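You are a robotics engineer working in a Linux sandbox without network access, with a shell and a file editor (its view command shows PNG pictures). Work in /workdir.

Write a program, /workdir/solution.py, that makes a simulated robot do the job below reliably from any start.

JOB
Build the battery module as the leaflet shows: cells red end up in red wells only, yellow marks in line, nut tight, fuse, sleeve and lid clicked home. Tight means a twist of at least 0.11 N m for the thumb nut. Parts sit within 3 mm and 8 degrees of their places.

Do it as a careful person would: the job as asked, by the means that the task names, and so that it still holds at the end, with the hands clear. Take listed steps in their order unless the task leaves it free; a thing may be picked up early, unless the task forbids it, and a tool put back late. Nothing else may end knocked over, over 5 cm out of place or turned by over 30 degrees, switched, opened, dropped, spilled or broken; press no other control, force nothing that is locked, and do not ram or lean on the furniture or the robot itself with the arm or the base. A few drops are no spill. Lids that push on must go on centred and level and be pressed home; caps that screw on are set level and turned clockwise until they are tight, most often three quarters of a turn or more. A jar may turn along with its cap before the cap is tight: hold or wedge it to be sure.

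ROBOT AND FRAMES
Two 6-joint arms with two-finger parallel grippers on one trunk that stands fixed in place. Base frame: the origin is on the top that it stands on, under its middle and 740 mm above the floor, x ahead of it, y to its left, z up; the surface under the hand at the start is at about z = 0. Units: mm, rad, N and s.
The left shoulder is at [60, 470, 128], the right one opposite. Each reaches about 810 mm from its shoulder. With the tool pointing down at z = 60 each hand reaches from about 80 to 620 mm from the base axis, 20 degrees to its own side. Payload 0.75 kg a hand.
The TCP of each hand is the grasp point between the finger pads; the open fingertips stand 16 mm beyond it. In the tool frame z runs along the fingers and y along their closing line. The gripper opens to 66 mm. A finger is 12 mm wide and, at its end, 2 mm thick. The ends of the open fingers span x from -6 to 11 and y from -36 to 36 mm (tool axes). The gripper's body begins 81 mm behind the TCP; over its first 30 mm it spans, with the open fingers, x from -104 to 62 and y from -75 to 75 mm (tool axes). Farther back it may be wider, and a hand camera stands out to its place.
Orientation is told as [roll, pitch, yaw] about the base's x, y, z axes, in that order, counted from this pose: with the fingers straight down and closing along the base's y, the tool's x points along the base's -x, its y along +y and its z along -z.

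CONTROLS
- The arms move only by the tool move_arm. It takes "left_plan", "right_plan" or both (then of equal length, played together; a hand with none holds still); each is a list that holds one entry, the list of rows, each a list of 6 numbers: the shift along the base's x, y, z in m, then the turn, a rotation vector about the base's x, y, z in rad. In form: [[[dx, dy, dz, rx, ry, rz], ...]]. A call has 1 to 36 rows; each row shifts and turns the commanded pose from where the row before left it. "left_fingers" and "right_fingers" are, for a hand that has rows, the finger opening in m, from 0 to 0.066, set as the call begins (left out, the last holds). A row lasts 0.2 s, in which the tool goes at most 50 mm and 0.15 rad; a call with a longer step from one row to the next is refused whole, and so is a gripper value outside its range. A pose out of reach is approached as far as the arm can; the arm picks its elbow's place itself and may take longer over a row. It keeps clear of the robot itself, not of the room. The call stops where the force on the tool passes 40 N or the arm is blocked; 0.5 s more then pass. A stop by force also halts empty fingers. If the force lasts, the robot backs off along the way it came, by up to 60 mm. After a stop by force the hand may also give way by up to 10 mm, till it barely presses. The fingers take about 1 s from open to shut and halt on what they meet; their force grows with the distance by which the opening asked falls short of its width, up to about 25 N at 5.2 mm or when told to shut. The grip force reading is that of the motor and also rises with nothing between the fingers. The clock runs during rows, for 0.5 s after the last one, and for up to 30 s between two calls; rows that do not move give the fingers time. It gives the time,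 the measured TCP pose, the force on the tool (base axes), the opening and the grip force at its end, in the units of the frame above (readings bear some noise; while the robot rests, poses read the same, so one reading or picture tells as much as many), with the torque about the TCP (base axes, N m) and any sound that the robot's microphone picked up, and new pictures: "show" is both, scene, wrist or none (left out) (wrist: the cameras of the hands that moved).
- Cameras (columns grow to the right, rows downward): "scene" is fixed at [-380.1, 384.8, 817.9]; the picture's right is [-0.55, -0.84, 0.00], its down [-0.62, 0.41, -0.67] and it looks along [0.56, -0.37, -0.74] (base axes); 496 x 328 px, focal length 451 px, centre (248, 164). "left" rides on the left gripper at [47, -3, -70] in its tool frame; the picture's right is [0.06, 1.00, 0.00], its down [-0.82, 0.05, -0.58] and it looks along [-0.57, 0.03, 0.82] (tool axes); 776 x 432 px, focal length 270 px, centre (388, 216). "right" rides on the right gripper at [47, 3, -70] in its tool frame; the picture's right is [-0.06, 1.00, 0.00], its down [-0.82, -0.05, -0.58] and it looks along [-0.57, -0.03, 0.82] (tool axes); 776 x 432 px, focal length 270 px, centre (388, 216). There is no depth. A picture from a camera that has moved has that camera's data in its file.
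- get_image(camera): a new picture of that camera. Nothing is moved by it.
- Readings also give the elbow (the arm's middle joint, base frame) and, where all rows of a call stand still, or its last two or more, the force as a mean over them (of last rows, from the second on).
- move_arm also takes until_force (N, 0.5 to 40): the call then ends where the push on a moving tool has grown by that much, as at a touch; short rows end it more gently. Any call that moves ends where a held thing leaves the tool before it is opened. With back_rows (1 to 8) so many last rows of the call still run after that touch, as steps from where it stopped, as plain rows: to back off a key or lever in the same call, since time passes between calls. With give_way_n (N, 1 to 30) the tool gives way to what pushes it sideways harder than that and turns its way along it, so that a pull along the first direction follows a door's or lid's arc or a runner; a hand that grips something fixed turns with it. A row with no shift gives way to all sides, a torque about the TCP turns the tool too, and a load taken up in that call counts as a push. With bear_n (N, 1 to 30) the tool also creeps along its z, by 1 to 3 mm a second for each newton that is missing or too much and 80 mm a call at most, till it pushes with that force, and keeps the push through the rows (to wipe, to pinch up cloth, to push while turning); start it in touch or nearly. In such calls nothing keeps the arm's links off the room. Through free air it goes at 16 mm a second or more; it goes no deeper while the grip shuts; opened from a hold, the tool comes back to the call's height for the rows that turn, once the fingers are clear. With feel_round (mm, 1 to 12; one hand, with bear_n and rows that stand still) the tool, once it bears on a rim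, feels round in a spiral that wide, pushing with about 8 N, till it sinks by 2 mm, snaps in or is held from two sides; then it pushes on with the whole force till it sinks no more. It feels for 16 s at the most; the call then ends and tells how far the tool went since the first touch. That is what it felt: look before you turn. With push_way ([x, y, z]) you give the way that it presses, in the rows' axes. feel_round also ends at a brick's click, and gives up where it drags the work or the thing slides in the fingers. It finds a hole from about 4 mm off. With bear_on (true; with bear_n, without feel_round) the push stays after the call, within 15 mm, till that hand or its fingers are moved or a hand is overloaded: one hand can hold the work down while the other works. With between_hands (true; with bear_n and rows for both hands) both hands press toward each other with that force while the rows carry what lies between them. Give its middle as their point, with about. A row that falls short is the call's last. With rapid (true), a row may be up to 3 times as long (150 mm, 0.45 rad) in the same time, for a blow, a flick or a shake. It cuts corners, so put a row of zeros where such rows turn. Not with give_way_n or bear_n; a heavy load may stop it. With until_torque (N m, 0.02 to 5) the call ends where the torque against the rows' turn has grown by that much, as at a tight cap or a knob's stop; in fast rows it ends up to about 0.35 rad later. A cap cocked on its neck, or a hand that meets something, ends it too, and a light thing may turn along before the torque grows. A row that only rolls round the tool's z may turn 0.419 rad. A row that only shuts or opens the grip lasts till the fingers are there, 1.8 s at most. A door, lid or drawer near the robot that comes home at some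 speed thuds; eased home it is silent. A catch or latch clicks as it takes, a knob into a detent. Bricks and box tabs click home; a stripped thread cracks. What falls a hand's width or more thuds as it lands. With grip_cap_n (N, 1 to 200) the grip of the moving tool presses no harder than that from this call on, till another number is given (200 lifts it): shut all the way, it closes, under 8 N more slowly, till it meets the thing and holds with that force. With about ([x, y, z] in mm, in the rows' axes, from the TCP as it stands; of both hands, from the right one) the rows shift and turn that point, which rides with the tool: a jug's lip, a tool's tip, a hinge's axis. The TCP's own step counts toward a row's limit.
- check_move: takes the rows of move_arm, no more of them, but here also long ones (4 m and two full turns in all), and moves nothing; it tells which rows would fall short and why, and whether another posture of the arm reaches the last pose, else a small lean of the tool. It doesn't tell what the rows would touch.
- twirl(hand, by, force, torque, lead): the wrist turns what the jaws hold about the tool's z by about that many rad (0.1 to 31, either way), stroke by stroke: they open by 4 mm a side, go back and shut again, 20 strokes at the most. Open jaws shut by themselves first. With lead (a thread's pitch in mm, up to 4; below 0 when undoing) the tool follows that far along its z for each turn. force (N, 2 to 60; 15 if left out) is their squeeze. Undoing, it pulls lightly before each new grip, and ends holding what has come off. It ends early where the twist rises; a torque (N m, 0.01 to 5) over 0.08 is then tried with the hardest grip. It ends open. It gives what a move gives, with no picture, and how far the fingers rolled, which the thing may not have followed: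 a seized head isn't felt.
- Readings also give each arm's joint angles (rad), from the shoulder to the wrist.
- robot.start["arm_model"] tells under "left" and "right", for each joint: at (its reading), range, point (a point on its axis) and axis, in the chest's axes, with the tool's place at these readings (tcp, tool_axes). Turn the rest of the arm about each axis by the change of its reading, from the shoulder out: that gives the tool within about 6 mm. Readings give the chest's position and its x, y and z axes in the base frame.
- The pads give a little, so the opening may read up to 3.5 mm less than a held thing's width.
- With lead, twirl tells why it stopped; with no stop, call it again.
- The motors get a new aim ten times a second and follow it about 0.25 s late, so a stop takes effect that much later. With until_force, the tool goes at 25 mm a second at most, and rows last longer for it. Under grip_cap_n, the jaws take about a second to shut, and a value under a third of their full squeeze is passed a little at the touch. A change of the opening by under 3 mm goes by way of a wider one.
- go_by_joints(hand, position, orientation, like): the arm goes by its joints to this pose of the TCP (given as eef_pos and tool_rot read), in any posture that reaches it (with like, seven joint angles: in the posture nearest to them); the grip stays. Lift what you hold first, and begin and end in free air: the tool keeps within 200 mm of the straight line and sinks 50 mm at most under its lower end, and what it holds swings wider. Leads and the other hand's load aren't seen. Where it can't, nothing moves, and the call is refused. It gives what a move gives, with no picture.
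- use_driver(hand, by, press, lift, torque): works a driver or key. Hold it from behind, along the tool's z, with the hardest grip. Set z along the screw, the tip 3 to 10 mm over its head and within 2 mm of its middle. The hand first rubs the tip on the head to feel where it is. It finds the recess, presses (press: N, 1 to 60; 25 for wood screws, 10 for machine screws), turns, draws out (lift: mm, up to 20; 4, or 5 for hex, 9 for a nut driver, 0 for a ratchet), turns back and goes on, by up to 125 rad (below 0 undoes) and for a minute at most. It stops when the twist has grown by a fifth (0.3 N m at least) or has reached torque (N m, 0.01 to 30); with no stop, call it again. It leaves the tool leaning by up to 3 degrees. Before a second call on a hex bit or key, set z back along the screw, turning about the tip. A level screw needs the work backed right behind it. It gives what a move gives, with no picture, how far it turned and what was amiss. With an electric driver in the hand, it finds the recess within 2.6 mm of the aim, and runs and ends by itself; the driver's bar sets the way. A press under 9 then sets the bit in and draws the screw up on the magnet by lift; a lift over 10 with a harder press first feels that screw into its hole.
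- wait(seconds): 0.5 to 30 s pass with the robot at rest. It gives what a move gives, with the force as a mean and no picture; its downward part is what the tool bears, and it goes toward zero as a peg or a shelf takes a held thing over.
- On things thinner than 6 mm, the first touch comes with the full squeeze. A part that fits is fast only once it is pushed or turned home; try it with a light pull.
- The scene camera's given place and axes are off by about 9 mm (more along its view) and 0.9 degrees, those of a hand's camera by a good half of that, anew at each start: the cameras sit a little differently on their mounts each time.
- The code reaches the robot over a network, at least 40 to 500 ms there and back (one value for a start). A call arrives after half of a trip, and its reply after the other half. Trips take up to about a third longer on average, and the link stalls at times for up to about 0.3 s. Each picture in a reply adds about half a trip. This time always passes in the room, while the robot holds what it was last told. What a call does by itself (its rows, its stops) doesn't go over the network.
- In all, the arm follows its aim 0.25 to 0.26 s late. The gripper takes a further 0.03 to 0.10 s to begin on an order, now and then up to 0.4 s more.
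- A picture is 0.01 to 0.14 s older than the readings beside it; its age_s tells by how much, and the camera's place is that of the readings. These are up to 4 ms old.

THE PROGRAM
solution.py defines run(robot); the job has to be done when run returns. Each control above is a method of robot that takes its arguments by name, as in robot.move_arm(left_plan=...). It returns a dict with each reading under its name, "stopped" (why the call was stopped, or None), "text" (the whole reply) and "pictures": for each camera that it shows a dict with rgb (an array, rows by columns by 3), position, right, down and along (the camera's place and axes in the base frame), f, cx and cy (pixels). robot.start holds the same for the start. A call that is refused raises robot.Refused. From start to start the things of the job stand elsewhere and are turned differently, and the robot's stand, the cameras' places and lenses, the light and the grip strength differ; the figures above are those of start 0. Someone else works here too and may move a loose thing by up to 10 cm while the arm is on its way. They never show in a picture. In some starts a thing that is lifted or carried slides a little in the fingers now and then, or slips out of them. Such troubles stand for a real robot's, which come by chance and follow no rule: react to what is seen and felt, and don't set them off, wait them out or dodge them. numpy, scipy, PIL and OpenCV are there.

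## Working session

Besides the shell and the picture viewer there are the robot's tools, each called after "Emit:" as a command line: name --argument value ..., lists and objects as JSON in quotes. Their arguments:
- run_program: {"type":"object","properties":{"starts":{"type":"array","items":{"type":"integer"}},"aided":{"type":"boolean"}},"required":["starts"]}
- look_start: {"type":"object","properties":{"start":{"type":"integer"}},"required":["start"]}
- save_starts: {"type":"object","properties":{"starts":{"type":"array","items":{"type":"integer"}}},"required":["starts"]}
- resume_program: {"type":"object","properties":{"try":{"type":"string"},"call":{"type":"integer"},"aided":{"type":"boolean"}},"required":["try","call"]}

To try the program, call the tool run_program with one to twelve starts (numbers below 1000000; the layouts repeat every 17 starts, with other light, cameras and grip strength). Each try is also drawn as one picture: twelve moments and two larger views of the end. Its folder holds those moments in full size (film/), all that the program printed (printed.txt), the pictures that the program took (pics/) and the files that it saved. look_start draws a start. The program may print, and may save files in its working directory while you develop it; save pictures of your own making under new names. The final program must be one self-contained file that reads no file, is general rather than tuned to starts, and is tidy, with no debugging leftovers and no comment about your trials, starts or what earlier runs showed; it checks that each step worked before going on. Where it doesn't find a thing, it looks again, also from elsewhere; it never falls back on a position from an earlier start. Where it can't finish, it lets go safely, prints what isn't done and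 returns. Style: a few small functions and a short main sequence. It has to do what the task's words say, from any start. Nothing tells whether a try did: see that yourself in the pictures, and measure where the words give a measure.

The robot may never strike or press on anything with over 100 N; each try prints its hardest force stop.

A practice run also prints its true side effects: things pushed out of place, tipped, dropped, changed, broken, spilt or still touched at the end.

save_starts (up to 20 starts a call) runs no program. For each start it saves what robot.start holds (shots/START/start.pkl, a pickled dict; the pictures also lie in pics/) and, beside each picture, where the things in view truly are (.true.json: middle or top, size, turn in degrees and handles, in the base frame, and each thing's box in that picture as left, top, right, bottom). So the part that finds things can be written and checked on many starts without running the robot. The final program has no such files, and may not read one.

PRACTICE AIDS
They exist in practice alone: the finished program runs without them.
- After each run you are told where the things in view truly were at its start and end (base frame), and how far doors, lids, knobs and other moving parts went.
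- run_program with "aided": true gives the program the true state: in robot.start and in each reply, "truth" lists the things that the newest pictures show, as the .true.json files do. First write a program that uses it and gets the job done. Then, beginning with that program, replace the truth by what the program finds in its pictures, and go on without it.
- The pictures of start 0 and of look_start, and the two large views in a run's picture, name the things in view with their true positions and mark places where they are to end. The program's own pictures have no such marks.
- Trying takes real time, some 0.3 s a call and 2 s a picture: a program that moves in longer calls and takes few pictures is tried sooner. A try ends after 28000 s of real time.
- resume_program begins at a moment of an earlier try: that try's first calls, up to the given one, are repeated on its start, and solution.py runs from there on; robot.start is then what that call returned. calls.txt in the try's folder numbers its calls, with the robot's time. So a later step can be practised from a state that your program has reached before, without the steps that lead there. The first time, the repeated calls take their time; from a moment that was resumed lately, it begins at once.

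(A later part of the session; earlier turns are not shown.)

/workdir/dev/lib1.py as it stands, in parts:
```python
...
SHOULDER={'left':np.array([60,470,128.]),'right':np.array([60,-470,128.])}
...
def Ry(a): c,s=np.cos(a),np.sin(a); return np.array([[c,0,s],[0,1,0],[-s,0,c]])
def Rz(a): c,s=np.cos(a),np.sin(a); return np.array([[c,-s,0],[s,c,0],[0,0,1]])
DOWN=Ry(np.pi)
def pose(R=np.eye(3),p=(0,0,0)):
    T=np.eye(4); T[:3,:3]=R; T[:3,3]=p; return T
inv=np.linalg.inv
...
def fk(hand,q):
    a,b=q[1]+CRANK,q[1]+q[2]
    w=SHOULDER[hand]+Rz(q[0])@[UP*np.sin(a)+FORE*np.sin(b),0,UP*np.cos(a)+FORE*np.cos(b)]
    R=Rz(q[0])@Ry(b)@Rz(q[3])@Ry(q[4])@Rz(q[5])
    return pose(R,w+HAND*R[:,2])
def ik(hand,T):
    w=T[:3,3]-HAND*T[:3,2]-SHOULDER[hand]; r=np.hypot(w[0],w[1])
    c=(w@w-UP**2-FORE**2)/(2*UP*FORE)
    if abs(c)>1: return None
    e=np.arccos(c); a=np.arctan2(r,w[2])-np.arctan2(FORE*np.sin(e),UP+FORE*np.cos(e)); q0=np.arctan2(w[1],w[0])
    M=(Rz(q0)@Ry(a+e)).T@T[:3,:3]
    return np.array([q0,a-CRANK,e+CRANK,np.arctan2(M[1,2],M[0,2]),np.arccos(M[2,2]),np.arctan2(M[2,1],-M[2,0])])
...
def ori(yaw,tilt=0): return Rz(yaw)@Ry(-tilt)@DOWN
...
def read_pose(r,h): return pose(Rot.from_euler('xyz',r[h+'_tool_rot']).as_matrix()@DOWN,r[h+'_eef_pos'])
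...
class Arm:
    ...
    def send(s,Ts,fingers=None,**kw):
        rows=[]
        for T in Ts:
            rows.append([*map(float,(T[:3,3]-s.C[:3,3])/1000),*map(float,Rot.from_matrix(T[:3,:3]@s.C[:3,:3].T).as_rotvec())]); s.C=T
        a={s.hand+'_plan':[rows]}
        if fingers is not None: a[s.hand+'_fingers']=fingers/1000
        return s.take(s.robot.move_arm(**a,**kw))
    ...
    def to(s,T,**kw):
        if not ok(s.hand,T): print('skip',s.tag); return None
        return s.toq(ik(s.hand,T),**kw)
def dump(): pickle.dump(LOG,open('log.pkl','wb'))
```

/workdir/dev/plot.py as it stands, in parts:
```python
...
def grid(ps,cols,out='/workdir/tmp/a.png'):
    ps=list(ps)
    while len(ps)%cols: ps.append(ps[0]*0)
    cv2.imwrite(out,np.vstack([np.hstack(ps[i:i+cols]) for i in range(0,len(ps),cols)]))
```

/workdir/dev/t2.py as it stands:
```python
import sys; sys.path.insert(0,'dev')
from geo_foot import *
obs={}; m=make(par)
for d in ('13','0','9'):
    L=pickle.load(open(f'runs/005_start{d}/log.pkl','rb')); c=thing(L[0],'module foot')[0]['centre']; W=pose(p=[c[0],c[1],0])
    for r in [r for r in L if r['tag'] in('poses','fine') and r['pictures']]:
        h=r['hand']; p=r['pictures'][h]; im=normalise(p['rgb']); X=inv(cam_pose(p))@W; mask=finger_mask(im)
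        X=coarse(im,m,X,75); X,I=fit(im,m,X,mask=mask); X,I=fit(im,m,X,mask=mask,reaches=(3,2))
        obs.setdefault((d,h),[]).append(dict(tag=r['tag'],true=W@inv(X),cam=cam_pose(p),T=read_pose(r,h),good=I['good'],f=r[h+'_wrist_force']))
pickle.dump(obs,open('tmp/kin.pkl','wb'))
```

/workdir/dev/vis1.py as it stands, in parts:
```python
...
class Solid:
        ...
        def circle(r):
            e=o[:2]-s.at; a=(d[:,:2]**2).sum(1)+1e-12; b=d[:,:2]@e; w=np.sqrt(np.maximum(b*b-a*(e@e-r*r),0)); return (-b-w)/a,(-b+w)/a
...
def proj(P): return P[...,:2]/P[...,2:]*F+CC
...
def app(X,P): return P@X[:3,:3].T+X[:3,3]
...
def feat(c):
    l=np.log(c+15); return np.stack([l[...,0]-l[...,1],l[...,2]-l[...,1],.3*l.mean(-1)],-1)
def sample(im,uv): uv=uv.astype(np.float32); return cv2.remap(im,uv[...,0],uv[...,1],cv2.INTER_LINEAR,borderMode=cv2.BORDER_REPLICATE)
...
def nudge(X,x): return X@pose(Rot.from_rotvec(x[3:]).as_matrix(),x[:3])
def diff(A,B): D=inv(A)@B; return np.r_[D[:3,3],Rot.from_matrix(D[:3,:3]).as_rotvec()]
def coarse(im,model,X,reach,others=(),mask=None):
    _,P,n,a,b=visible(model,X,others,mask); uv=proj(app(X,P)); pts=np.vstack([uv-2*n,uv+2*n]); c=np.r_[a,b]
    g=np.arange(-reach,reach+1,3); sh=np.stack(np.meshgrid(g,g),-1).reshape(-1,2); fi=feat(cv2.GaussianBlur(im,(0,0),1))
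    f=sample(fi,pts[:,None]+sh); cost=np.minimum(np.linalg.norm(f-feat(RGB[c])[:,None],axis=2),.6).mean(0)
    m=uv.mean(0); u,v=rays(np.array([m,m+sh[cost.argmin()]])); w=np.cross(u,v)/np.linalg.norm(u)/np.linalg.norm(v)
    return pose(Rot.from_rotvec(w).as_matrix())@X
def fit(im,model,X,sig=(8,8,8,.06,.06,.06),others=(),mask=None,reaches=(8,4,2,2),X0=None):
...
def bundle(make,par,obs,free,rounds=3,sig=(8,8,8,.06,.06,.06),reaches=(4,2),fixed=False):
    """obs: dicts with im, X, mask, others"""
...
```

View /workdir/tmp/a.png

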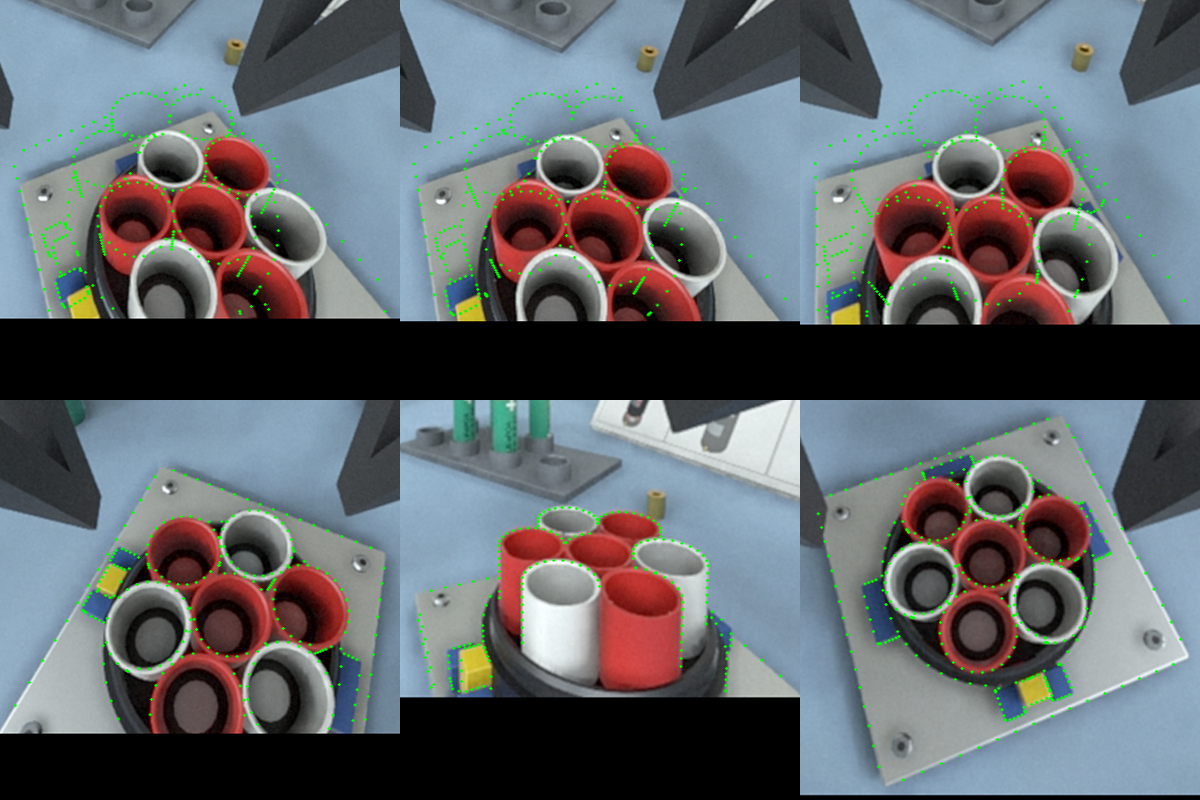

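```bash
cd /workdir; python3 - <<'E'
s=open('dev/vis1.py').read()
s=s.replace("f=sample(fi,pts[:,None]+sh); cost=np.minimum(np.linalg.norm(f-feat(RGB[c])[:,None],axis=2),.6).mean(0)",
"at=pts[:,None]+sh; f=sample(fi,at); cost=np.where(((at>0)&(at<[775,431])).all(2),np.minimum(np.linalg.norm(f-feat(RGB[c])[:,None],axis=2),.6),.25).mean(0)")
open('dev/vis1.py','w').write(s)
s=open('dev/t2.py').read()
s=s.replace("X=coarse(im,m,X,75);","X=coarse(im,m,X,75); X=coarse(im,m,X,15); X,I=fit(im,m,X,mask=mask,reaches=(14,10,6));")
s=s.replace("f=r[h+","cmd=r['cmd'],f=r[h+")
open('dev/t2.py','w').write(s)
E
python3 dev/t2.py; cat > dev/t3.py <<'E'
import sys; sys.path.insert(0,'dev')
from vis1 import *; from plot import *
from scipy.optimize import least_squares
np.set_printoptions(suppress=True,precision=1,linewidth=170)
obs=pickle.load(open('tmp/kin.pkl','rb'))
def mount(h): s=1 if h=='left' else -1; return pose(Rz(-.06*s))@pose(Ry(-np.radians(35))@Rz(np.pi/2),[47.2,0,-70])
ps=[]; U=np.array([1,1,1,1e-3,1e-3,1e-3])
for (d,h),O in obs.items():
    O=[o for o in O if o['good']>.65]; Q=np.array([ik(h,o['T']) for o in O]); qm=Q.mean(0); sg=np.sign(np.r_[Q[:1]*0,np.diff(Q,axis=0)])
    print(d,h,len(O))
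    for name in ('offs','gain','base','backlash','wristframe','worldrot'):
      def res(x):
        E=[]
        for o,q,s in zip(O,Q,sg):
            dq=np.r_[x[6:11],0]; y=x[11:]
            if name=='gain': dq=dq+y*(q-qm)
            if name=='backlash': dq=dq+y*s
            T=fk(h,q+dq*1e-3)
            if name=='base': B=pose(p=SHOULDER[h]); T=nudge(B,y*U)@inv(B)@T
            if name=='wristframe': B=pose(Rz(-q[5])); T=nudge(T@B,y*U)@inv(B)
            if name=='worldrot': T=pose(Rot.from_rotvec(y[3:]*1e-3).as_matrix()@o['T'][:3,:3],o['T'][:3,3]+y[:3])
            M=nudge(mount(h),x[:6]*U);  Tt=o['true']@inv(M)
            E.append(np.r_[Rz(-q[0])@(app(Tt,np.array([0,0,50]))-app(T,np.array([0,0,50]))),Rz(-q[0])@Rot.from_matrix(Tt[:3,:3]@T[:3,:3].T).as_rotvec()*1e3])
        return np.array(E)
      r=least_squares(lambda x:np.r_[(res(x)*[1,1,1,.2,.2,.2]).ravel(),x/100],np.zeros(17)); x=r.x
      E=res(x); print('  ',name,round(r.cost,1),x[6:11],x[11:],'res',E.std(0)[:6])
E
python3 dev/t3.py
```

```text
13 left 34
   offs 7.9 [  8.4 -14.6  18.4 -33.9   0.6] [0. 0. 0. 0. 0. 0.] res [0.2 0.2 0.3 2.  1.4 0.6]
   gain 5.1 [  8.5 -16.2  17.1 -33.8   3.4] [11.1 10.4  4.8 -1.5  2.2  0. ] res [0.1 0.1 0.1 2.  1.1 0.7]
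   base 5.3 [  5.9  14.7   3.7 -34.8   5. ] [ -2.4   2.1  -0.9 -17.6  -7.1   5.9] res [0.2 0.2 0.1 1.6 1.5 0.6]
   backlash 7.7 [  8.4 -14.4  18.6 -33.8   0.2] [ 0.  -0.1 -0.2 -0.2  0.1  0. ] res [0.2 0.2 0.3 2.  1.4 0.6]
   wristframe 7.5 [ 10.6 -13.7  17.5 -33.9   0.4] [ 0.3 -1.1 17.6 -0.1  0.3 -7. ] res [0.2 0.2 0.3 1.9 1.5 0.6]
   worldrot 32.5 [-0.  0. -0. -0. -0.] [-3.3  3.7  0.  -7.9 34.6 36.7] res [0.4 0.9 0.6 2.3 1.9 2.8]
13 right 29
   offs 16.0 [  6.9 -21.2  16.5  29.5 -23.3] [0. 0. 0. 0. 0. 0.] res [0.3 0.5 0.5 2.5 1.9 1.4]
   gain 10.2 [  6.6 -23.9  14.9  29.6 -18.9] [22.4 11.2  1.7  0.8 -2.8 -0. ] res [0.2 0.3 0.2 2.4 1.8 1.7]
   base 5.0 [ -2.8  23.3 -11.1  24.7 -14. ] [-8.4 -2.1 -2.2 26.4 -3.5 -2.8] res [0.2 0.2 0.2 1.3 1.7 1.2]
   backlash 15.3 [  6.9 -20.8  16.8  29.5 -23.8] [ 0.  -0.1 -0.5 -0.1 -0.2 -0.1] res [0.3 0.5 0.5 2.5 1.9 1.4]
   wristframe 13.9 [  4.  -19.5  15.   26.3 -12. ] [ -2.4   2.2  47.1  -3.7 -11.5   7.7] res [0.3 0.4 0.5 2.3 1.8 1.3]
   worldrot 31.1 [ 0. -0. -0.  0. -0.] [ -7.9   3.7   4.   36.9  20.4 -26.6] res [0.4 1.  0.7 1.9 1.7 2.2]
0 left 32
   offs 15.6 [ 13.7 -23.   30.9 -46.2  -4.1] [0. 0. 0. 0. 0. 0.] res [0.3 0.4 0.5 2.2 2.1 1.1]
   gain 9.2 [ 13.8 -24.9  29.8 -46.   -1.2] [17.9 10.9  4.5 -2.5  2.2 -0.3] res [0.2 0.2 0.2 2.3 2.  1. ]
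   base 7.1 [  8.3  27.2   5.3 -49.5   3.4] [ -2.3   3.1  -2.5 -29.9 -13.4   8.3] res [0.2 0.2 0.2 1.6 2.1 1.1]
   backlash 14.8 [ 13.7 -23.1  31.1 -45.9  -4.1] [ 0.2  0.  -0.4 -0.5 -0.1 -0.1] res [0.3 0.4 0.5 2.2 2.1 1. ]
   wristframe 12.9 [ 17.6 -10.2  17.1 -46.9  -1.5] [ 2.2 -2.  -1.8 -0.6 -1.9 -7.6] res [0.3 0.3 0.5 2.1 2.1 1.1]
   worldrot 69.3 [-0. -0. -0. -0.  0.] [ -2.7   4.8  -1.7 -12.   47.5  46.5] res [0.4 1.3 0.8 3.1 2.7 5.3]
0 right 28
   offs 97.5 [ 65.1 -12.3  10.2 -74.5 -67.9] [0. 0. 0. 0. 0. 0.] res [0.4 1.4 0.9 6.9 5.4 4.7]
   gain 78.2 [ 65.2 -18.7   6.7 -74.  -57.7] [29.3 29.3  6.4  2.2 -6.1  0.2] res [0.5 1.1 0.5 6.9 4.7 4.7]
   base 42.6 [ 11.9  47.7 -28.7 -90.7 -56.3] [-22.9   0.6  -3.6  39.9   7.8  11.9] res [0.4 0.7 0.6 3.9 3.6 4.6]
   backlash 94.8 [ 65.  -11.5  10.6 -74.5 -69. ] [-0.4 -0.1 -0.8 -0.6 -0.2  0.8] res [0.4 1.4 0.8 7.  5.3 4.5]
   wristframe 71.2 [ 48.  -16.9  17.9 -84.9 -36.4] [ -6.8   9.1 -49.7 -12.3 -35.   10.8] res [0.7 1.  0.8 5.5 4.1 5.1]
   worldrot 354.1 [-0.  0.  0.  0.  0.] [-12.   16.    2.   39.2 -92.7  85.4] res [ 1.2  2.7  3.1  6.4  3.9 10.3]
9 left 32
   offs 14.2 [-28.4   5.9 -10.9  43.7 -11.4] [0. 0. 0. 0. 0. 0.] res [0.3 0.3 0.2 3.3 1.9 1.1]
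   gain 13.3 [-28.5   5.3 -11.9  43.7 -10. ] [ 3.4  5.4  6.4 -0.1  5.2 -0.3] res [0.3 0.3 0.2 3.4 1.6 1. ]
   base 5.8 [ -5.6  23.8 -10.7  44.7  -8.8] [ -9.1  -2.6  -2.7 -22.2  -2.   -5.6] res [0.2 0.2 0.1 1.8 1.3 1.1]
   backlash 14.0 [-28.4   5.8 -10.8  43.8 -11.4] [-0.1  0.  -0.1 -0.3 -0.   0.2] res [0.3 0.3 0.2 3.3 1.8 1.1]
   wristframe 11.8 [-23.    4.8 -10.2  43.4  -5.9] [-1.4 -2.9 19.2 -0.1 -5.6 -3.5] res [0.3 0.2 0.3 2.8 1.5 1. ]
   worldrot 58.9 [ 0. -0.  0.  0.  0.] [ -6.3  -6.3   1.9  -6.9 -47.  -40.4] res [0.4 1.2 0.8 3.1 1.6 4.8]
9 right 34
   offs 19.1 [ 26.8   4.9  -2.4 -38.8  -9.2] [0. 0. 0. 0. 0. 0.] res [0.3 0.3 0.2 3.3 2.6 1.4]
   gain 18.0 [ 26.9   4.9  -2.4 -38.9  -9.5] [5.2 4.2 4.6 5.7 5.2 0.1] res [0.3 0.3 0.2 3.3 2.5 1.2]
   base 6.7 [  5.7  34.1  -9.7 -34.   -5. ] [ -6.3   0.6  -1.7  24.  -11.6   5.7] res [0.2 0.2 0.2 1.5 1.7 0.9]
   backlash 18.8 [ 26.8   5.1  -2.3 -38.8  -9.7] [ 0.  -0.2 -0.2 -0.2  0.2  0.2] res [0.3 0.3 0.2 3.3 2.6 1.4]
   wristframe 11.3 [ 17.8  -1.4   4.  -35.3  -4.9] [ -2.6   3.4  27.7   3.7  -4.4 -13.1] res [0.3 0.3 0.3 2.3 2.1 0.9]
   worldrot 34.4 [-0.  0.  0. -0. -0.] [ -4.4   3.6  -1.4  -4.4 -38.7  36.9] res [0.4 0.8 0.7 2.2 2.2 2.5]
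```

```bash
cd /workdir
cat > dev/cal1.py <<'E'
from vis1 import *
from scipy.optimize import least_squares
U=np.array([1,1,1,1e-3,1e-3,1e-3])
def mount(h): s=1 if h=='left' else -1; return pose(Rz(-.06*s))@pose(Ry(-np.radians(35))@Rz(np.pi/2),[47.2,0,-70])
def true_tool(h,q,x): B=pose(p=SHOULDER[h]); return nudge(B,x[11:17]*U)@inv(B)@fk(h,q+np.r_[x[6:11],0]*1e-3)
def true_cam(h,q,x): return true_tool(h,q,x)@nudge(mount(h),x[:6]*U)
def calibrate(h,O,W):
    Q=[ik(h,o['T']) for o in O]
    def res(x): return np.array([diff(inv(true_cam(h,q,x))@W,inv(o['true'])@W) for o,q in zip(O,Q)])
    x=least_squares(lambda x:np.r_[(res(x)*[2,2,2,400,400,400]).ravel(),x/np.r_[5,5,5,10,10,10,[30]*5,8,8,3,15,15,15]],np.zeros(17),loss='soft_l1').x
    return x,res(x)
E
cat > dev/t6.py <<'E'
import sys; sys.path.insert(0,'dev')
from cal1 import *; from plot import *
obs=pickle.load(open('tmp/kin.pkl','rb')); W=pose(p=[231,0,30])
X={h:calibrate(h,[o for o in obs['13',h] if o['good']>.65],W)[0] for h in('left','right')}
L=[r for r in pickle.load(open(f'runs/005_start13/log.pkl','rb')) if r['tag']=='other']; out=[]
for k,(r0,r) in enumerate(zip(L[1::2],L[2::2])):
    C=true_cam('left',ik('left',read_pose(r0,'left')),X['left']); T=true_tool('right',ik('right',read_pose(r0,'right')),X['right']); A=inv(C)@T
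    print(inv(A)[:3,3])
    u,z=np.meshgrid(np.arange(-130,130,.4),np.arange(-260,30,.4)); P=np.stack([u,0*u,z] if k!=1 else [0*u,u,z],-1)
    im=sample(r['pictures']['left']['rgb'].astype(np.float32),proj(app(A,P))); im=np.ascontiguousarray((255*(im/255)**.5).astype(np.uint8)[...,::-1])
    for a in range(-120,121,20):
        for b in range(-260,30,20): cv2.circle(im,(int((a+130)/.4),int((b+260)/.4)),3 if a%100==0 and b%100==0 else 1,(0,0,255),-1)
    out.append(im)
grid(out[:2],2)
E
python3 dev/t6.py
```

```text
[ -8.65066782 230.04894986  -6.10132669]
[-228.43232616   -8.6020129    -7.54163254]
[   1.60071996 -232.20410608  -14.66364222]
```

View /workdir/tmp/a.png

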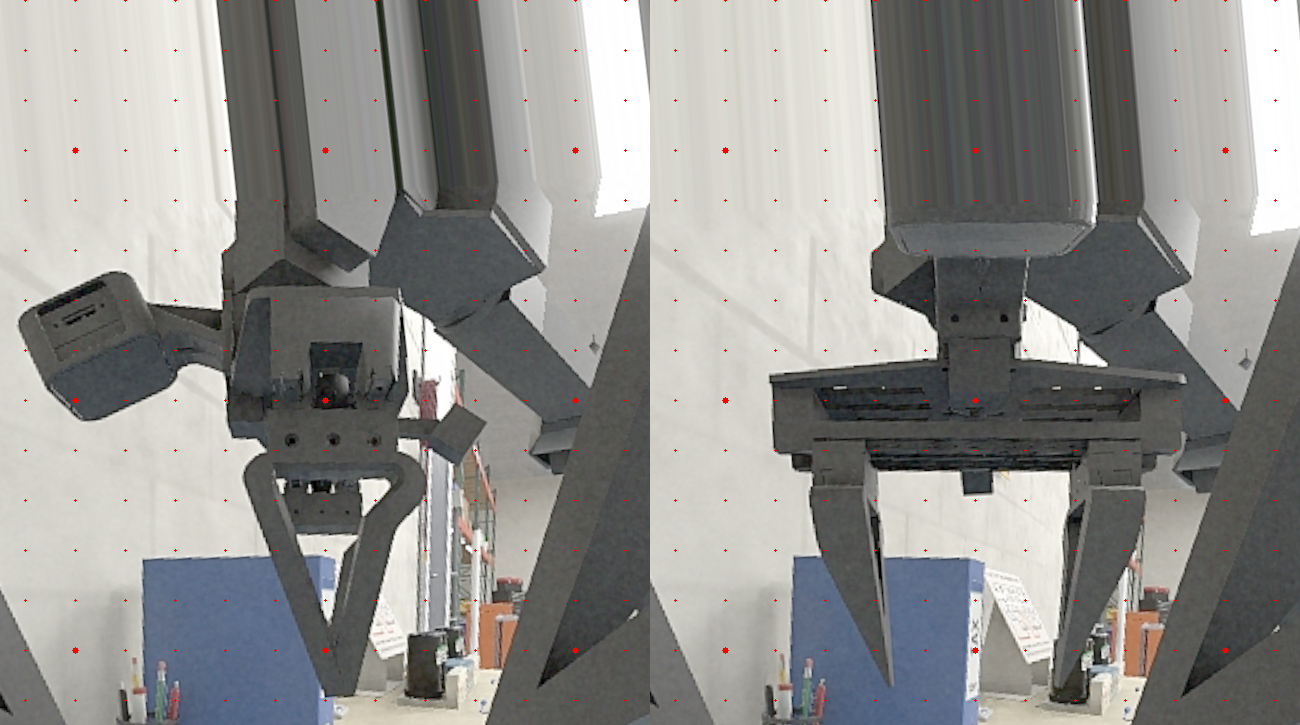

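```bash
cd /workdir; mkdir -p src
cat > src/10_geometry.py <<'E'
"""Builds the battery module with two soft arms that are guided by their hand cameras.

Poses are 4 x 4 matrices in the base frame, in mm. A part's own frame stands on its
lowest point, turned as the part is to sit in the module.
"""
import itertools

import cv2
import numpy as np
from numpy.linalg import inv, norm
from scipy.optimize import least_squares
from scipy.spatial.transform import Rotation

UP = np.array([0.0, 0.0, 1.0])


class Trouble(Exception):
    """A step did not go as meant."""


# ---------------------------------------------------------------- poses

def shift(x=0.0, y=0.0, z=0.0):
    return np.array([[1, 0, 0, x], [0, 1, 0, y], [0, 0, 1, z], [0, 0, 0, 1.0]])


def turn_x(angle):
    c, s = np.cos(angle), np.sin(angle)
    return np.array([[1, 0, 0, 0], [0, c, -s, 0], [0, s, c, 0], [0, 0, 0, 1]])


def turn_y(angle):
    c, s = np.cos(angle), np.sin(angle)
    return np.array([[c, 0, s, 0], [0, 1, 0, 0], [-s, 0, c, 0], [0, 0, 0, 1]])


def turn_z(angle):
    c, s = np.cos(angle), np.sin(angle)
    return np.array([[c, -s, 0, 0], [s, c, 0, 0], [0, 0, 1, 0], [0, 0, 0, 1]])


def pointing(yaw, lean=0.0):
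    """A tool whose camera faces the way of yaw and whose fingers lean that way from straight down."""
    return turn_z(yaw) @ turn_y(np.pi - lean)


def carry(pose, points):
    return np.asarray(points, float) @ pose[:3, :3].T + pose[:3, 3]


def nudge(pose, step):
    """The pose after a shift and a turn (rotation vector) in its own axes."""
    change = shift(*step[:3])
    change[:3, :3] = cv2.Rodrigues(np.array(step[3:], float))[0]
    return pose @ change


def between(pose, other):
    """The nudge that leads from one pose to the other."""
    change = inv(pose) @ other
    return np.r_[change[:3, 3], Rotation.from_matrix(change[:3, :3]).as_rotvec()]


def heading(vector):
    return np.arctan2(vector[1], vector[0])


def around(count):
    return np.arange(count) * 2 * np.pi / count


# ---------------------------------------------------------------- kinematics

UPPER_ARM, FOREARM, HAND, CRANK = 305.9, 300.0, 199.75, 0.1959
JOINT_LOW = np.array([-2.9, -1.5, 0.52, -2.6, 0.25, -2.92])
JOINT_HIGH = np.array([2.9, 1.15, 2.75, 2.6, 2.12, 2.92])
FRICTION_BAND = np.array([4.4, 11.2, 5.9, 2.0, 1.5, 4.0]) / 1000
MILLI = np.array([1, 1, 1, 1e-3, 1e-3, 1e-3])


def forward(q):
    """The tool's pose from the shoulder."""
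    upper, fore = q[1] + CRANK, q[1] + q[2]
    wrist = shift(UPPER_ARM * np.sin(upper) + FOREARM * np.sin(fore), 0,
                  UPPER_ARM * np.cos(upper) + FOREARM * np.cos(fore))
    return turn_z(q[0]) @ wrist @ turn_y(fore) @ turn_z(q[3]) @ turn_y(q[4]) @ turn_z(q[5]) @ shift(z=HAND)


def inverse(pose):
    """The joint angles for a tool pose from the shoulder; a stretched arm where it is too far."""
    wrist = pose[:3, 3] - HAND * pose[:3, 2]
    bend = np.arccos(min(1.0, (wrist @ wrist - UPPER_ARM ** 2 - FOREARM ** 2) / (2 * UPPER_ARM * FOREARM)))
    upper = (np.arctan2(np.hypot(*wrist[:2]), wrist[2])
             - np.arctan2(FOREARM * np.sin(bend), UPPER_ARM + FOREARM * np.cos(bend)))
    hand = (turn_z(heading(wrist)) @ turn_y(upper + bend)).T @ pose
    return np.array([heading(wrist), upper - CRANK, bend + CRANK, heading(hand[:, 2]),
                     np.arccos(np.clip(hand[2, 2], -1, 1)), np.arctan2(hand[2, 1], -hand[2, 0])])


def sag(q):
    """How far the arm's weight bends the joints from their aim."""
    upper, fore = np.sin(q[1] + CRANK), np.sin(q[1] + q[2])
    out = (turn_y(q[1] + q[2]) @ turn_z(q[3]) @ turn_y(q[4]))[0, 2]
    return np.array([0, 26.5 * upper + 2.3 * fore + 7.6 * out, 13.4 * fore - 6.2 * out, 0, 4.5 * out, 0]) / 1000


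def within_limits(q):
    return bool((q > JOINT_LOW).all() and (q < JOINT_HIGH).all())


E
mkdir -p exp; cat dev/lib1.py > solution.py; cat >> solution.py <<'E'
def run(robot):
    L=Arm(robot,'left'); R=Arm(robot,'right'); S=robot.start
    A=R; A.tag='go'; A.to(pose(ori(0),[330,-400,260]))
    A=L; A.to(pose(ori(0),[330,400,260])); A.to(pose(ori(0.05),[540,490,120]),fingers=0,hold=3)
    def by(d,n=1,hold=0,**kw):
        C=A.C; return A.send([pose(p=np.array(d)*min(k,n)/n)@C for k in range(1,n+1+hold)],**kw)
    def say(): r=A.r; print(A.tag,(A.T[:3,3]-A.C[:3,3]).round(1),A.T[2,3],r['left_tool_rot'],r['left_wrist_force'],r.get('left_mean force',''),r['stopped'] or '')
    for tag,d,n,hold in (('tiny',.01,1,0),('.3',.3,1,0),('1',1,1,0),('1hold',1,1,4),('4x.25',1,4,0),('3',3,1,0),('12x.25',3,12,0)):
        by([0,0,20]); by([0,0,-20],4,2); A.tag=tag; E=[]
        for k in range(8): by([0,0,-d],n,hold); E.append(np.r_[A.T[:3,3]-A.C[:3,3],np.array(A.r['left_tool_rot'])*1e3])
        print(tag,np.mean(E,0).round(1),np.std(E,0).round(2),np.std(np.diff(E,axis=0),0).round(2))
    A.tag='down'; by([0,0,32-A.T[2,3]],3)
    for k in range(14): by([0,0,-2.5],1,3); say()
    A.tag='up'
    for k in range(7): by([0,0,5],1,3); say()
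    by([0,0,15],2); A.tag='until'; by([0,0,-15],4); say(); r=by([0,0,-30],15,until_force=3); say(); print({k:v for k,v in r.items() if k not in S and k!='cmd'})
    A.tag='back'; by([0,0,25],2); by([0,0,-15],4); say()
    A.tag='bear'; r=by([0,0,0],10,bear_n=8); say(); print({k:v for k,v in r.items() if k not in S and k!='cmd'})
    by([0,0,0],4); say()
    A.tag='back'; by([0,0,35],2); by([0,0,-15],4); say()
    dump()
E
```

```text
(no output)
```

Emit:
run_program --starts '[12]'

```text
start 12: the program ran to its end; ended at 167 s after 104 calls; force stops 0; side effects: none; picture: runs/006_start12/film.png
truly, at the start (base frame, mm): battery cell middle [90.0, 172.0, 35.0], turned 30.0 degrees; battery cell middle [261.0, 236.0, 43.0], turned -86.0 degrees; battery cell middle [309.0, 289.0, 43.0], turned -86.0 degrees; battery cell middle [264.0, 186.0, 43.0], turned -86.0 degrees; battery cell middle [316.0, 189.0, 43.0], turned -86.0 degrees; battery cell middle [182.0, 37.0, 35.0], turned -109.0 degrees; battery cell middle [312.0, 239.0, 43.0], turned -86.0 degrees; link plate middle [143.0, -220.0, 25.0], turned 71.0 degrees; contact pillar middle [475.0, -173.0, 8.0], turned 43.0 degrees; contact pillar middle [301.0, -146.0, 8.0], turned 146.0 degrees; control board middle [453.0, -367.0, 18.0], turned 66.0 degrees; thumb nut middle [372.0, -494.0, 10.0], turned -107.0 degrees; module sleeve middle [384.0, -196.0, 68.0], turned 8.0 degrees; module lid middle [402.0, -361.0, 8.0], turned -98.0 degrees; module foot middle [281.0, -50.0, 31.0], turned -90.0 degrees; cell board middle [288.0, 212.0, 11.0], turned -86.0 degrees
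truly, at the end (base frame, mm): battery cell middle [90.0, 172.0, 35.0], turned 30.0 degrees; battery cell middle [261.0, 236.0, 43.0], turned -86.0 degrees; battery cell middle [309.0, 289.0, 43.0], turned -86.0 degrees; battery cell middle [264.0, 186.0, 43.0], turned -86.0 degrees; battery cell middle [316.0, 189.0, 43.0], turned -86.0 degrees; battery cell middle [182.0, 37.0, 35.0], turned -109.0 degrees; battery cell middle [312.0, 239.0, 43.0], turned -86.0 degrees; link plate middle [143.0, -220.0, 25.0], turned 71.0 degrees; contact pillar middle [475.0, -173.0, 8.0], turned 43.0 degrees; contact pillar middle [301.0, -146.0, 8.0], turned 146.0 degrees; control board middle [453.0, -367.0, 18.0], turned 66.0 degrees; thumb nut middle [372.0, -494.0, 10.0], turned -107.0 degrees; module sleeve middle [384.0, -196.0, 68.0], turned 8.0 degrees; module lid middle [402.0, -361.0, 8.0], turned -98.0 degrees; parts board middle [260.0, -345.0, 8.0], turned -90.0 degrees; cell board middle [288.0, 212.0, 11.0], turned -86.0 degrees
wn [-1.  -0.1 14.6] 15.8 [-0.016, -0.005, 0.049] [-0.4, -0.9, 9.3] [0.72, -0.27, 8.78] 
down [-1.  -0.1 17. ] 15.7 [-0.016, -0.005, 0.049] [0.7, 0.1, 12.0] [0.53, 0.03, 11.8] 
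down [-1.  -0.1 19.5] 15.7 [-0.016, -0.009, 0.049] [3.0, 0.1, 14.2] [2.86, 0.14, 14.33] 
down [-1.1  0.  22. ] 15.7 [-0.016, -0.011, 0.049] [0.2, -0.5, 16.8] [0.6, -0.03, 17.86] 
down [-1.1  0.  24.4] 15.6 [-0.016, -0.012, 0.049] [-1.4, -0.2, 20.4] [-1.05, -0.35, 19.76] 
down [-1.1 -0.1 26.9] 15.6 [-0.016, -0.012, 0.049] [-8.4, -1.1, 23.1] [-7.76, -0.38, 23.03] 
down [-1.1 -0.1 29.3] 15.5 [-0.016, -0.012, 0.049] [-8.1, -0.3, 26.2] [-7.83, -0.85, 25.93] 
up [-1.1  0.  24.4] 15.6 [-0.016, -0.012, 0.049] [-3.8, -0.8, 21.7] [-2.81, -0.05, 21.13] 
up [-1.1  0.  19.5] 15.7 [-0.016, -0.014, 0.049] [-9.3, -0.7, 12.8] [-9.12, -0.46, 14.16] 
up [-1.1  0.  14.7] 15.9 [-0.016, -0.012, 0.049] [-8.6, -0.2, 6.8] [-8.69, -0.62, 7.03] 
up [-3.  -0.4  9.7] 15.9 [-0.016, -0.002, 0.049] [-6.9, -0.7, 1.4] [-7.46, -0.35, 1.65] 
up [-5.6 -0.8  4.7] 15.9 [-0.015, 0.012, 0.049] [-7.2, -0.7, -0.8] [-7.67, -0.39, -0.49] 
up [-7.7 -0.6  0.5] 16.7 [-0.016, 0.024, 0.049] [-4.4, -0.6, -2.7] [-4.37, -0.06, -3.11] 
up [-7.2 -0.6 -1.9] 19.3 [-0.015, 0.028, 0.047] [-3.3, -0.2, -4.1] [-3.11, -0.12, -4.06] 
until [-1.8 -0.3  9.1] 30.3 [-0.016, 0.0, 0.047] [3.7, -0.3, 3.0]  
!! until stopped in row 11 (left hand): the force on the tool changed by as much as was asked; the commanded pose now lies on the row's line, as far along as the tool got []
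until [-1.2 -0.4 24.9] 16.1 [-0.016, -0.005, 0.049] [0.8, -0.5, 2.4]  stopped in row 11 (left hand): the force on the tool changed by as much as was asked; the commanded pose now lies on the row's line, as far along as the tool got
{"left joints allow a turn about the tool's z of": [2.967, -2.967], 'stopped in row 11 (left hand)': "the force on the tool changed by as much as was asked; the commanded pose now lies on the row's line, as far along as the tool got", 'hand': 'left', 'tag': 'until'}
back [ 0.9 -0.4 28.7] 29.9 [-0.015, -0.016, 0.047] [3.6, -0.2, 1.9]  
bear [ 2.4  0.1 14.8] 16.0 [-0.016, -0.024, 0.049] [2.3, -0.2, 13.0] [2.68, 0.16, 8.05] 
{'left_mean force': [2.68, 0.16, 8.05], 'right_mean force': [0.11, 0.15, 0.19], "left joints allow a turn about the tool's z of": [2.967, -2.967], 'hand': 'left', 'tag': 'bear'}
bear [ 2.4  0.1 14.8] 16.0 [-0.016, -0.024, 0.049] [2.7, 0.1, 12.4] [1.92, 0.15, 11.91] 
back [ 1.3 -0.3  8.5] 29.7 [-0.016, -0.016, 0.047] [0.4, 0.9, 2.8]
```

```bash
cd /workdir; head -22 runs/006_start12/printed.txt
```

```text
tiny [ -0.6  -1.    3.9 -16.   -1.5  49. ] [0.23 0.11 0.52 0.   1.22 0.  ] [0.05 0.07 0.05 0.   0.73 0.  ]
.3 [ -0.6  -0.8   3.4 -16.   -0.2  49. ] [0.15 0.1  0.24 0.   0.66 0.  ] [0.22 0.09 0.29 0.   1.07 0.  ]
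1 [ -0.7  -0.6   4.2 -16.   -2.9  49. ] [0.18 0.11 0.34 0.   0.93 0.  ] [0.22 0.18 0.28 0.   0.73 0.  ]
1hold [ -0.7  -0.4   4.7 -15.9  -3.1  49. ] [0.14 0.07 0.45 0.33 1.54 0.  ] [0.2  0.08 0.6  0.35 2.03 0.  ]
4x.25 [ -0.9  -0.3   5.4 -15.4  -1.9  49. ] [0.25 0.08 0.89 0.48 1.54 0.  ] [0.19 0.11 0.54 0.35 1.75 0.  ]
3 [ -0.5  -0.3   6.8 -16.   -5.   49. ] [0.24 0.12 0.42 0.   0.   0.  ] [0.32 0.22 0.58 0.   0.   0.  ]
12x.25 [ -1.   -0.3   9.3 -16.   -2.8  49. ] [0.23 0.1  1.26 0.   0.43 0.  ] [0.32 0.15 0.36 0.   0.35 0.  ]
down [-1.5 -0.3 10.8] 29.5 [-0.016, -0.003, 0.049] [-0.7, -0.1, 2.3] [0.86, 0.05, 3.35] 
down [-1.3 -0.5 11.3] 27.5 [-0.016, -0.003, 0.049] [1.3, -0.4, 2.5] [1.78, -0.1, 3.5] 
down [-1.2 -0.3 11.3] 25.0 [-0.016, -0.003, 0.049] [1.7, -0.4, 4.1] [2.17, 0.43, 3.62] 
down [-0.7 -0.5 11.9] 23.1 [-0.016, -0.005, 0.049] [2.3, -0.5, 2.7] [2.51, -0.27, 3.53] 
down [-1.7 -0.4 11.2] 19.9 [-0.016, -0.003, 0.049] [-1.4, -0.9, 2.4] [1.93, -0.31, 3.65] 
down [-1.1 -0.5 11.9] 18.1 [-0.016, -0.005, 0.049] [1.6, 0.4, 3.4] [2.16, 0.06, 3.61] 
down [-1.   0.  12.2] 15.9 [-0.016, -0.005, 0.049] [1.6, -0.6, 4.1] [1.9, -0.24, 4.2] 
down [-1.  -0.1 14.6] 15.8 [-0.016, -0.005, 0.049] [-0.4, -0.9, 9.3] [0.72, -0.27, 8.78] 
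down [-1.  -0.1 17. ] 15.7 [-0.016, -0.005, 0.049] [0.7, 0.1, 12.0] [0.53, 0.03, 11.8] 
down [-1.  -0.1 19.5] 15.7 [-0.016, -0.009, 0.049] [3.0, 0.1, 14.2] [2.86, 0.14, 14.33] 
down [-1.1  0.  22. ] 15.7 [-0.016, -0.011, 0.049] [0.2, -0.5, 16.8] [0.6, -0.03, 17.86] 
down [-1.1  0.  24.4] 15.6 [-0.016, -0.012, 0.049] [-1.4, -0.2, 20.4] [-1.05, -0.35, 19.76] 
down [-1.1 -0.1 26.9] 15.6 [-0.016, -0.012, 0.049] [-8.4, -1.1, 23.1] [-7.76, -0.38, 23.03] 
down [-1.1 -0.1 29.3] 15.5 [-0.016, -0.012, 0.049] [-8.1, -0.3, 26.2] [-7.83, -0.85, 25.93] 
up [-1.1  0.  24.4] 15.6 [-0.016, -0.012, 0.049] [-3.8, -0.8, 21.7] [-2.81, -0.05, 21.13] 
```

```bash
cd /workdir; ls . src dev runs
cat > dev/t7.py <<'E'
import sys; sys.path.insert(0,'dev')
from lib1 import *
np.set_printoptions(suppress=True,precision=2,linewidth=150)
D=[]
for d in ('13','0','9'):
  L=pickle.load(open(f'runs/005_start{d}/log.pkl','rb'))
  for h in ('left','right'): D.append((h,[{k:v for k,v in r.items() if k!='pictures'} for r in L if r['hand']==h and 'cmd' in r]))
def rq(R,n): return Rot.from_euler('xyz',np.round(Rot.from_matrix(R@DOWN.T).as_euler('xyz'),n)).as_matrix()@DOWN
for name in ('none','rpy2','rpy2 kept','rpy3 kept','row2','row3','quat2'):
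  E=[]
  for h,F in D:
    R=DOWN.copy(); prev=F[0]['cmd']; e=[]
    for r in F[1:]:
        rv=Rot.from_matrix(r['cmd'][:3,:3]@prev[:3,:3].T).as_rotvec(); prev=r['cmd']
        if r['tag']=='fine' and name.startswith('row'): rv=np.round(rv,int(name[3]))
        R=Rot.from_rotvec(rv).as_matrix()@R; S=R
        if name.startswith('rpy'): S=rq(R,int(name[3]))
        if name=='quat2': S=Rot.from_quat(np.round(Rot.from_matrix(R).as_quat(),2)).as_matrix()
        if 'kept' in name: R=S
        if r['tag']=='fine':
            qm=np.delete(r[h+'_joint angles'],2)*([-1,1,1,-1,1,-1] if h=='left' else 1)
            e.append((qm-ik(h,pose(S,r['cmd'][:3,3]+[0,0,8])))*1e3)
    E.append(np.diff(e[2:],axis=0))
  print(name,np.vstack(E).std(0)/1.41)
E
python3 dev/t7.py
```

```text
.:
dev
exp
pics
runs
shots
solution.py
src
start0
tmp

dev:
cal1.py
fit_sag.py
geo_foot.py
lib0.py
lib1.py
list.py
mont.py
plot.py
t1.py
t2.py
t3.py
t4.py
t5.py
t6.py
vis1.py

runs:
002_start1
003_start13
004_start11
004_start6
005_start0
005_start13
005_start9
006_start12

src:
10_geometry.py
none [1.71 1.86 1.95 2.97 3.07 3.2 ]
rpy2 [2.   2.91 4.75 3.73 6.27 4.95]
rpy2 kept [1.71 2.94 3.95 3.06 5.23 3.67]
rpy3 kept [1.72 1.87 1.98 3.01 3.14 3.24]
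row2 [1.76 1.89 2.19 3.45 3.69 4.54]
row3 [1.71 1.87 1.97 2.98 3.08 3.22]
quat2 [3.1  4.15 6.93 7.77 9.54 8.71]
```

```bash
cd /workdir; cat dev/lib1.py > solution.py; cat >> solution.py <<'E'
def run(robot):
    L=Arm(robot,'left'); R=Arm(robot,'right'); S=robot.start
    A=R; A.tag='go'; A.to(pose(ori(0),[330,-400,260]))
    A=L; A.to(pose(ori(-1.1,.2),[231,0,120]),fingers=0,hold=3)
    def by(d,n=1,hold=0,rv=(0,0,0),**kw):
        C=A.C; return A.send([pose(Rot.from_rotvec(np.array(rv)*min(k,n)/n).as_matrix()@C[:3,:3],C[:3,3]+np.array(d)*min(k,n)/n) for k in range(1,n+1+hold)],**kw)
    np.set_printoptions(suppress=True,linewidth=200)
    for tag,d,n,hold,rv in (('z1',[0,0,-1],1,0,[0,0,0]),('z1h',[0,0,-1],1,1,[0,0,0]),('z1.23',[0,0,-1.23],1,0,[0,0,0]),('z.04x10',[0,0,-.4],10,0,[0,0,0]),('z.3x10',[0,0,-3],10,0,[0,0,0]),('r1e-6',[0,0,-1],1,0,[1e-6,0,0]),('r1e-4',[0,0,-1],1,0,[1e-4,1e-4,0]),
        ('rx.001',[0,0,-1],1,0,[1e-3,0,0]),('ry.002',[0,0,-1],1,0,[0,2e-3,0]),('rz.004',[0,0,-1],1,0,[0,0,4e-3]),('rz.0004x10',[0,0,-1],10,0,[0,0,4e-3]),('x1',[1,0,-1],1,0,[0,0,0]),('x3',[-3,0,-1],1,0,[0,0,0]),('y2',[0,2,-1],1,0,[0,0,0]),('all',[2,1,-1],1,0,[.004,.005,.006]),('allh',[-2,-1,-1],1,3,[-.004,-.005,-.006])):
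        by([0,0,140-A.C[2,3]],2); by([0,0,-20],4,2); A.tag=tag; E=[]
        for k in range(10): by(d,n,hold,rv); E.append(np.r_[A.T[:3,3]-A.C[:3,3],Rot.from_matrix(A.T[:3,:3]@A.C[:3,:3].T).as_rotvec()*1e3])
        print(tag,'drift',(E[-1]-E[2]).round(1),'noise',np.std(np.diff(E[2:],axis=0),0).round(1))
    dump()
E
```

```text
(no output)
```

Emit:
run_program --starts '[13]' --aided true

```text
start 13: the program ran to its end; ended at 239 s after 194 calls; force stops 0; side effects: none; picture: runs/007_start13/film.png
truly, at the start (base frame, mm): battery cell middle [163.0, 184.0, 35.0], turned -26.0 degrees; battery cell middle [255.0, 244.0, 43.0], turned -91.0 degrees; battery cell middle [308.0, 293.0, 43.0], turned -91.0 degrees; battery cell middle [255.0, 194.0, 43.0], turned -91.0 degrees; battery cell middle [307.0, 194.0, 43.0], turned -91.0 degrees; battery cell middle [181.0, 83.0, 35.0], turned 172.0 degrees; battery cell middle [307.0, 243.0, 43.0], turned -91.0 degrees; link plate middle [374.0, 47.0, 25.0], turned -163.0 degrees; control board middle [112.0, -37.0, 8.0], turned 156.0 degrees; thumb nut middle [145.0, -151.0, 10.0], turned 55.0 degrees; pink fuse middle [244.0, -167.0, 12.0], turned -170.0 degrees; module sleeve middle [343.0, -171.0, 68.0], turned -108.0 degrees; module lid middle [445.0, -338.0, 8.0], turned -12.0 degrees; module foot middle [231.0, 0.0, 31.0], turned -90.0 degrees; cell board middle [281.0, 219.0, 11.0], turned -91.0 degrees; leaflet middle [556.0, 60.0, 133.0], turned -85.0 degrees
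truly, at the end (base frame, mm): battery cell middle [163.0, 184.0, 35.0], turned -26.0 degrees; battery cell middle [255.0, 244.0, 43.0], turned -91.0 degrees; battery cell middle [308.0, 293.0, 43.0], turned -91.0 degrees; battery cell middle [255.0, 194.0, 43.0], turned -91.0 degrees; battery cell middle [307.0, 194.0, 43.0], turned -91.0 degrees; battery cell middle [181.0, 83.0, 35.0], turned 172.0 degrees; battery cell middle [307.0, 243.0, 43.0], turned -91.0 degrees; link plate middle [374.0, 47.0, 25.0], turned -163.0 degrees; contact pillar middle [460.0, -213.0, 8.0], turned -75.0 degrees; control board middle [112.0, -37.0, 8.0], turned 156.0 degrees; thumb nut middle [145.0, -151.0, 10.0], turned 55.0 degrees; pink fuse middle [244.0, -167.0, 12.0], turned -170.0 degrees; module sleeve middle [343.0, -171.0, 68.0], turned -108.0 degrees; module lid middle [445.0, -338.0, 8.0], turned -12.0 degrees; module foot middle [231.0, 0.0, 31.0], turned -90.0 degrees; cell board middle [281.0, 219.0, 11.0], turned -91.0 degrees
z1 drift [ 0.  -0.3 -0.5  0.   0.   0. ] noise [0.1 0.5 0.5 1.  0.5 0. ]
z1h drift [ 0.  -0.3  3.  -4.5 -2.3 -0. ] noise [0.2 0.2 0.3 1.5 1.4 0.3]
z1.23 drift [-0.4  0.4  2.9 -3.6 -1.8 -1. ] noise [0.1 0.3 0.6 1.6 0.8 0.3]
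z.04x10 drift [-0.4 -0.1  2.7  0.   0.   0. ] noise [0.1 0.1 0.  0.  0.  0. ]
z.3x10 drift [-0.2  0.   2.7 -5.3 -2.7 -1. ] noise [0.2 0.1 0.9 0.7 0.4 0.4]
r1e-6 drift [ 0.2  0.1  2.2 -3.6 -1.8 -1. ] noise [0.1 0.4 0.6 1.4 0.3 0.4]
r1e-4 drift [ 0.   0.1  2.5 -4.3 -0.3  0.6] noise [0.2 0.6 0.6 2.1 1.  0.6]
rx.001 drift [-0.1  0.4  2.2 -5.2  0.9  0.1] noise [0.1 0.2 0.3 1.5 0.8 0. ]
ry.002 drift [-1.7 -0.1  0.4  4.8  0.6  0.1] noise [0.5 0.5 1.  3.5 3.5 0.4]
rz.004 drift [ 0.9  0.2  2.6 -6.5 -3.4  1. ] noise [0.4 0.5 0.4 2.5 2.1 3.6]
rz.0004x10 drift [ 0.5 -0.4  1.  -6.8 -2.8 -2.2] noise [0.6 0.9 0.5 4.4 3.  3.6]
x1 drift [ 0.2  0.   2.2 -7.  -2.  -1.4] noise [0.4 0.3 0.5 1.7 0.8 1.3]
x3 drift [-0.3 -0.4 -3.7  4.8  1.8  0.2] noise [0.3 0.2 0.8 1.5 0.9 0.1]
y2 drift [-2.  -0.7  0.4 -0.3 -1.4 -1.8] noise [0.2 0.3 0.4 0.7 0.2 0.7]
all drift [ 0.6  1.9 -2.2  3.4  6.9  7.1] noise [0.5 0.6 1.1 5.2 3.1 3.1]
allh drift [-0.2  0.7 -3.9  6.7  2.6 -1.1] noise [0.5 0.5 1.4 2.6 3.5 2.5]
```

```bash
cd /workdir; head -3 runs/007_start13/printed.txt
```

```text
z1 drift [ 0.  -0.3 -0.5  0.   0.   0. ] noise [0.1 0.5 0.5 1.  0.5 0. ]
z1h drift [ 0.  -0.3  3.  -4.5 -2.3 -0. ] noise [0.2 0.2 0.3 1.5 1.4 0.3]
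z1.23 drift [-0.4  0.4  2.9 -3.6 -1.8 -1. ] noise [0.1 0.3 0.6 1.6 0.8 0.3]
```

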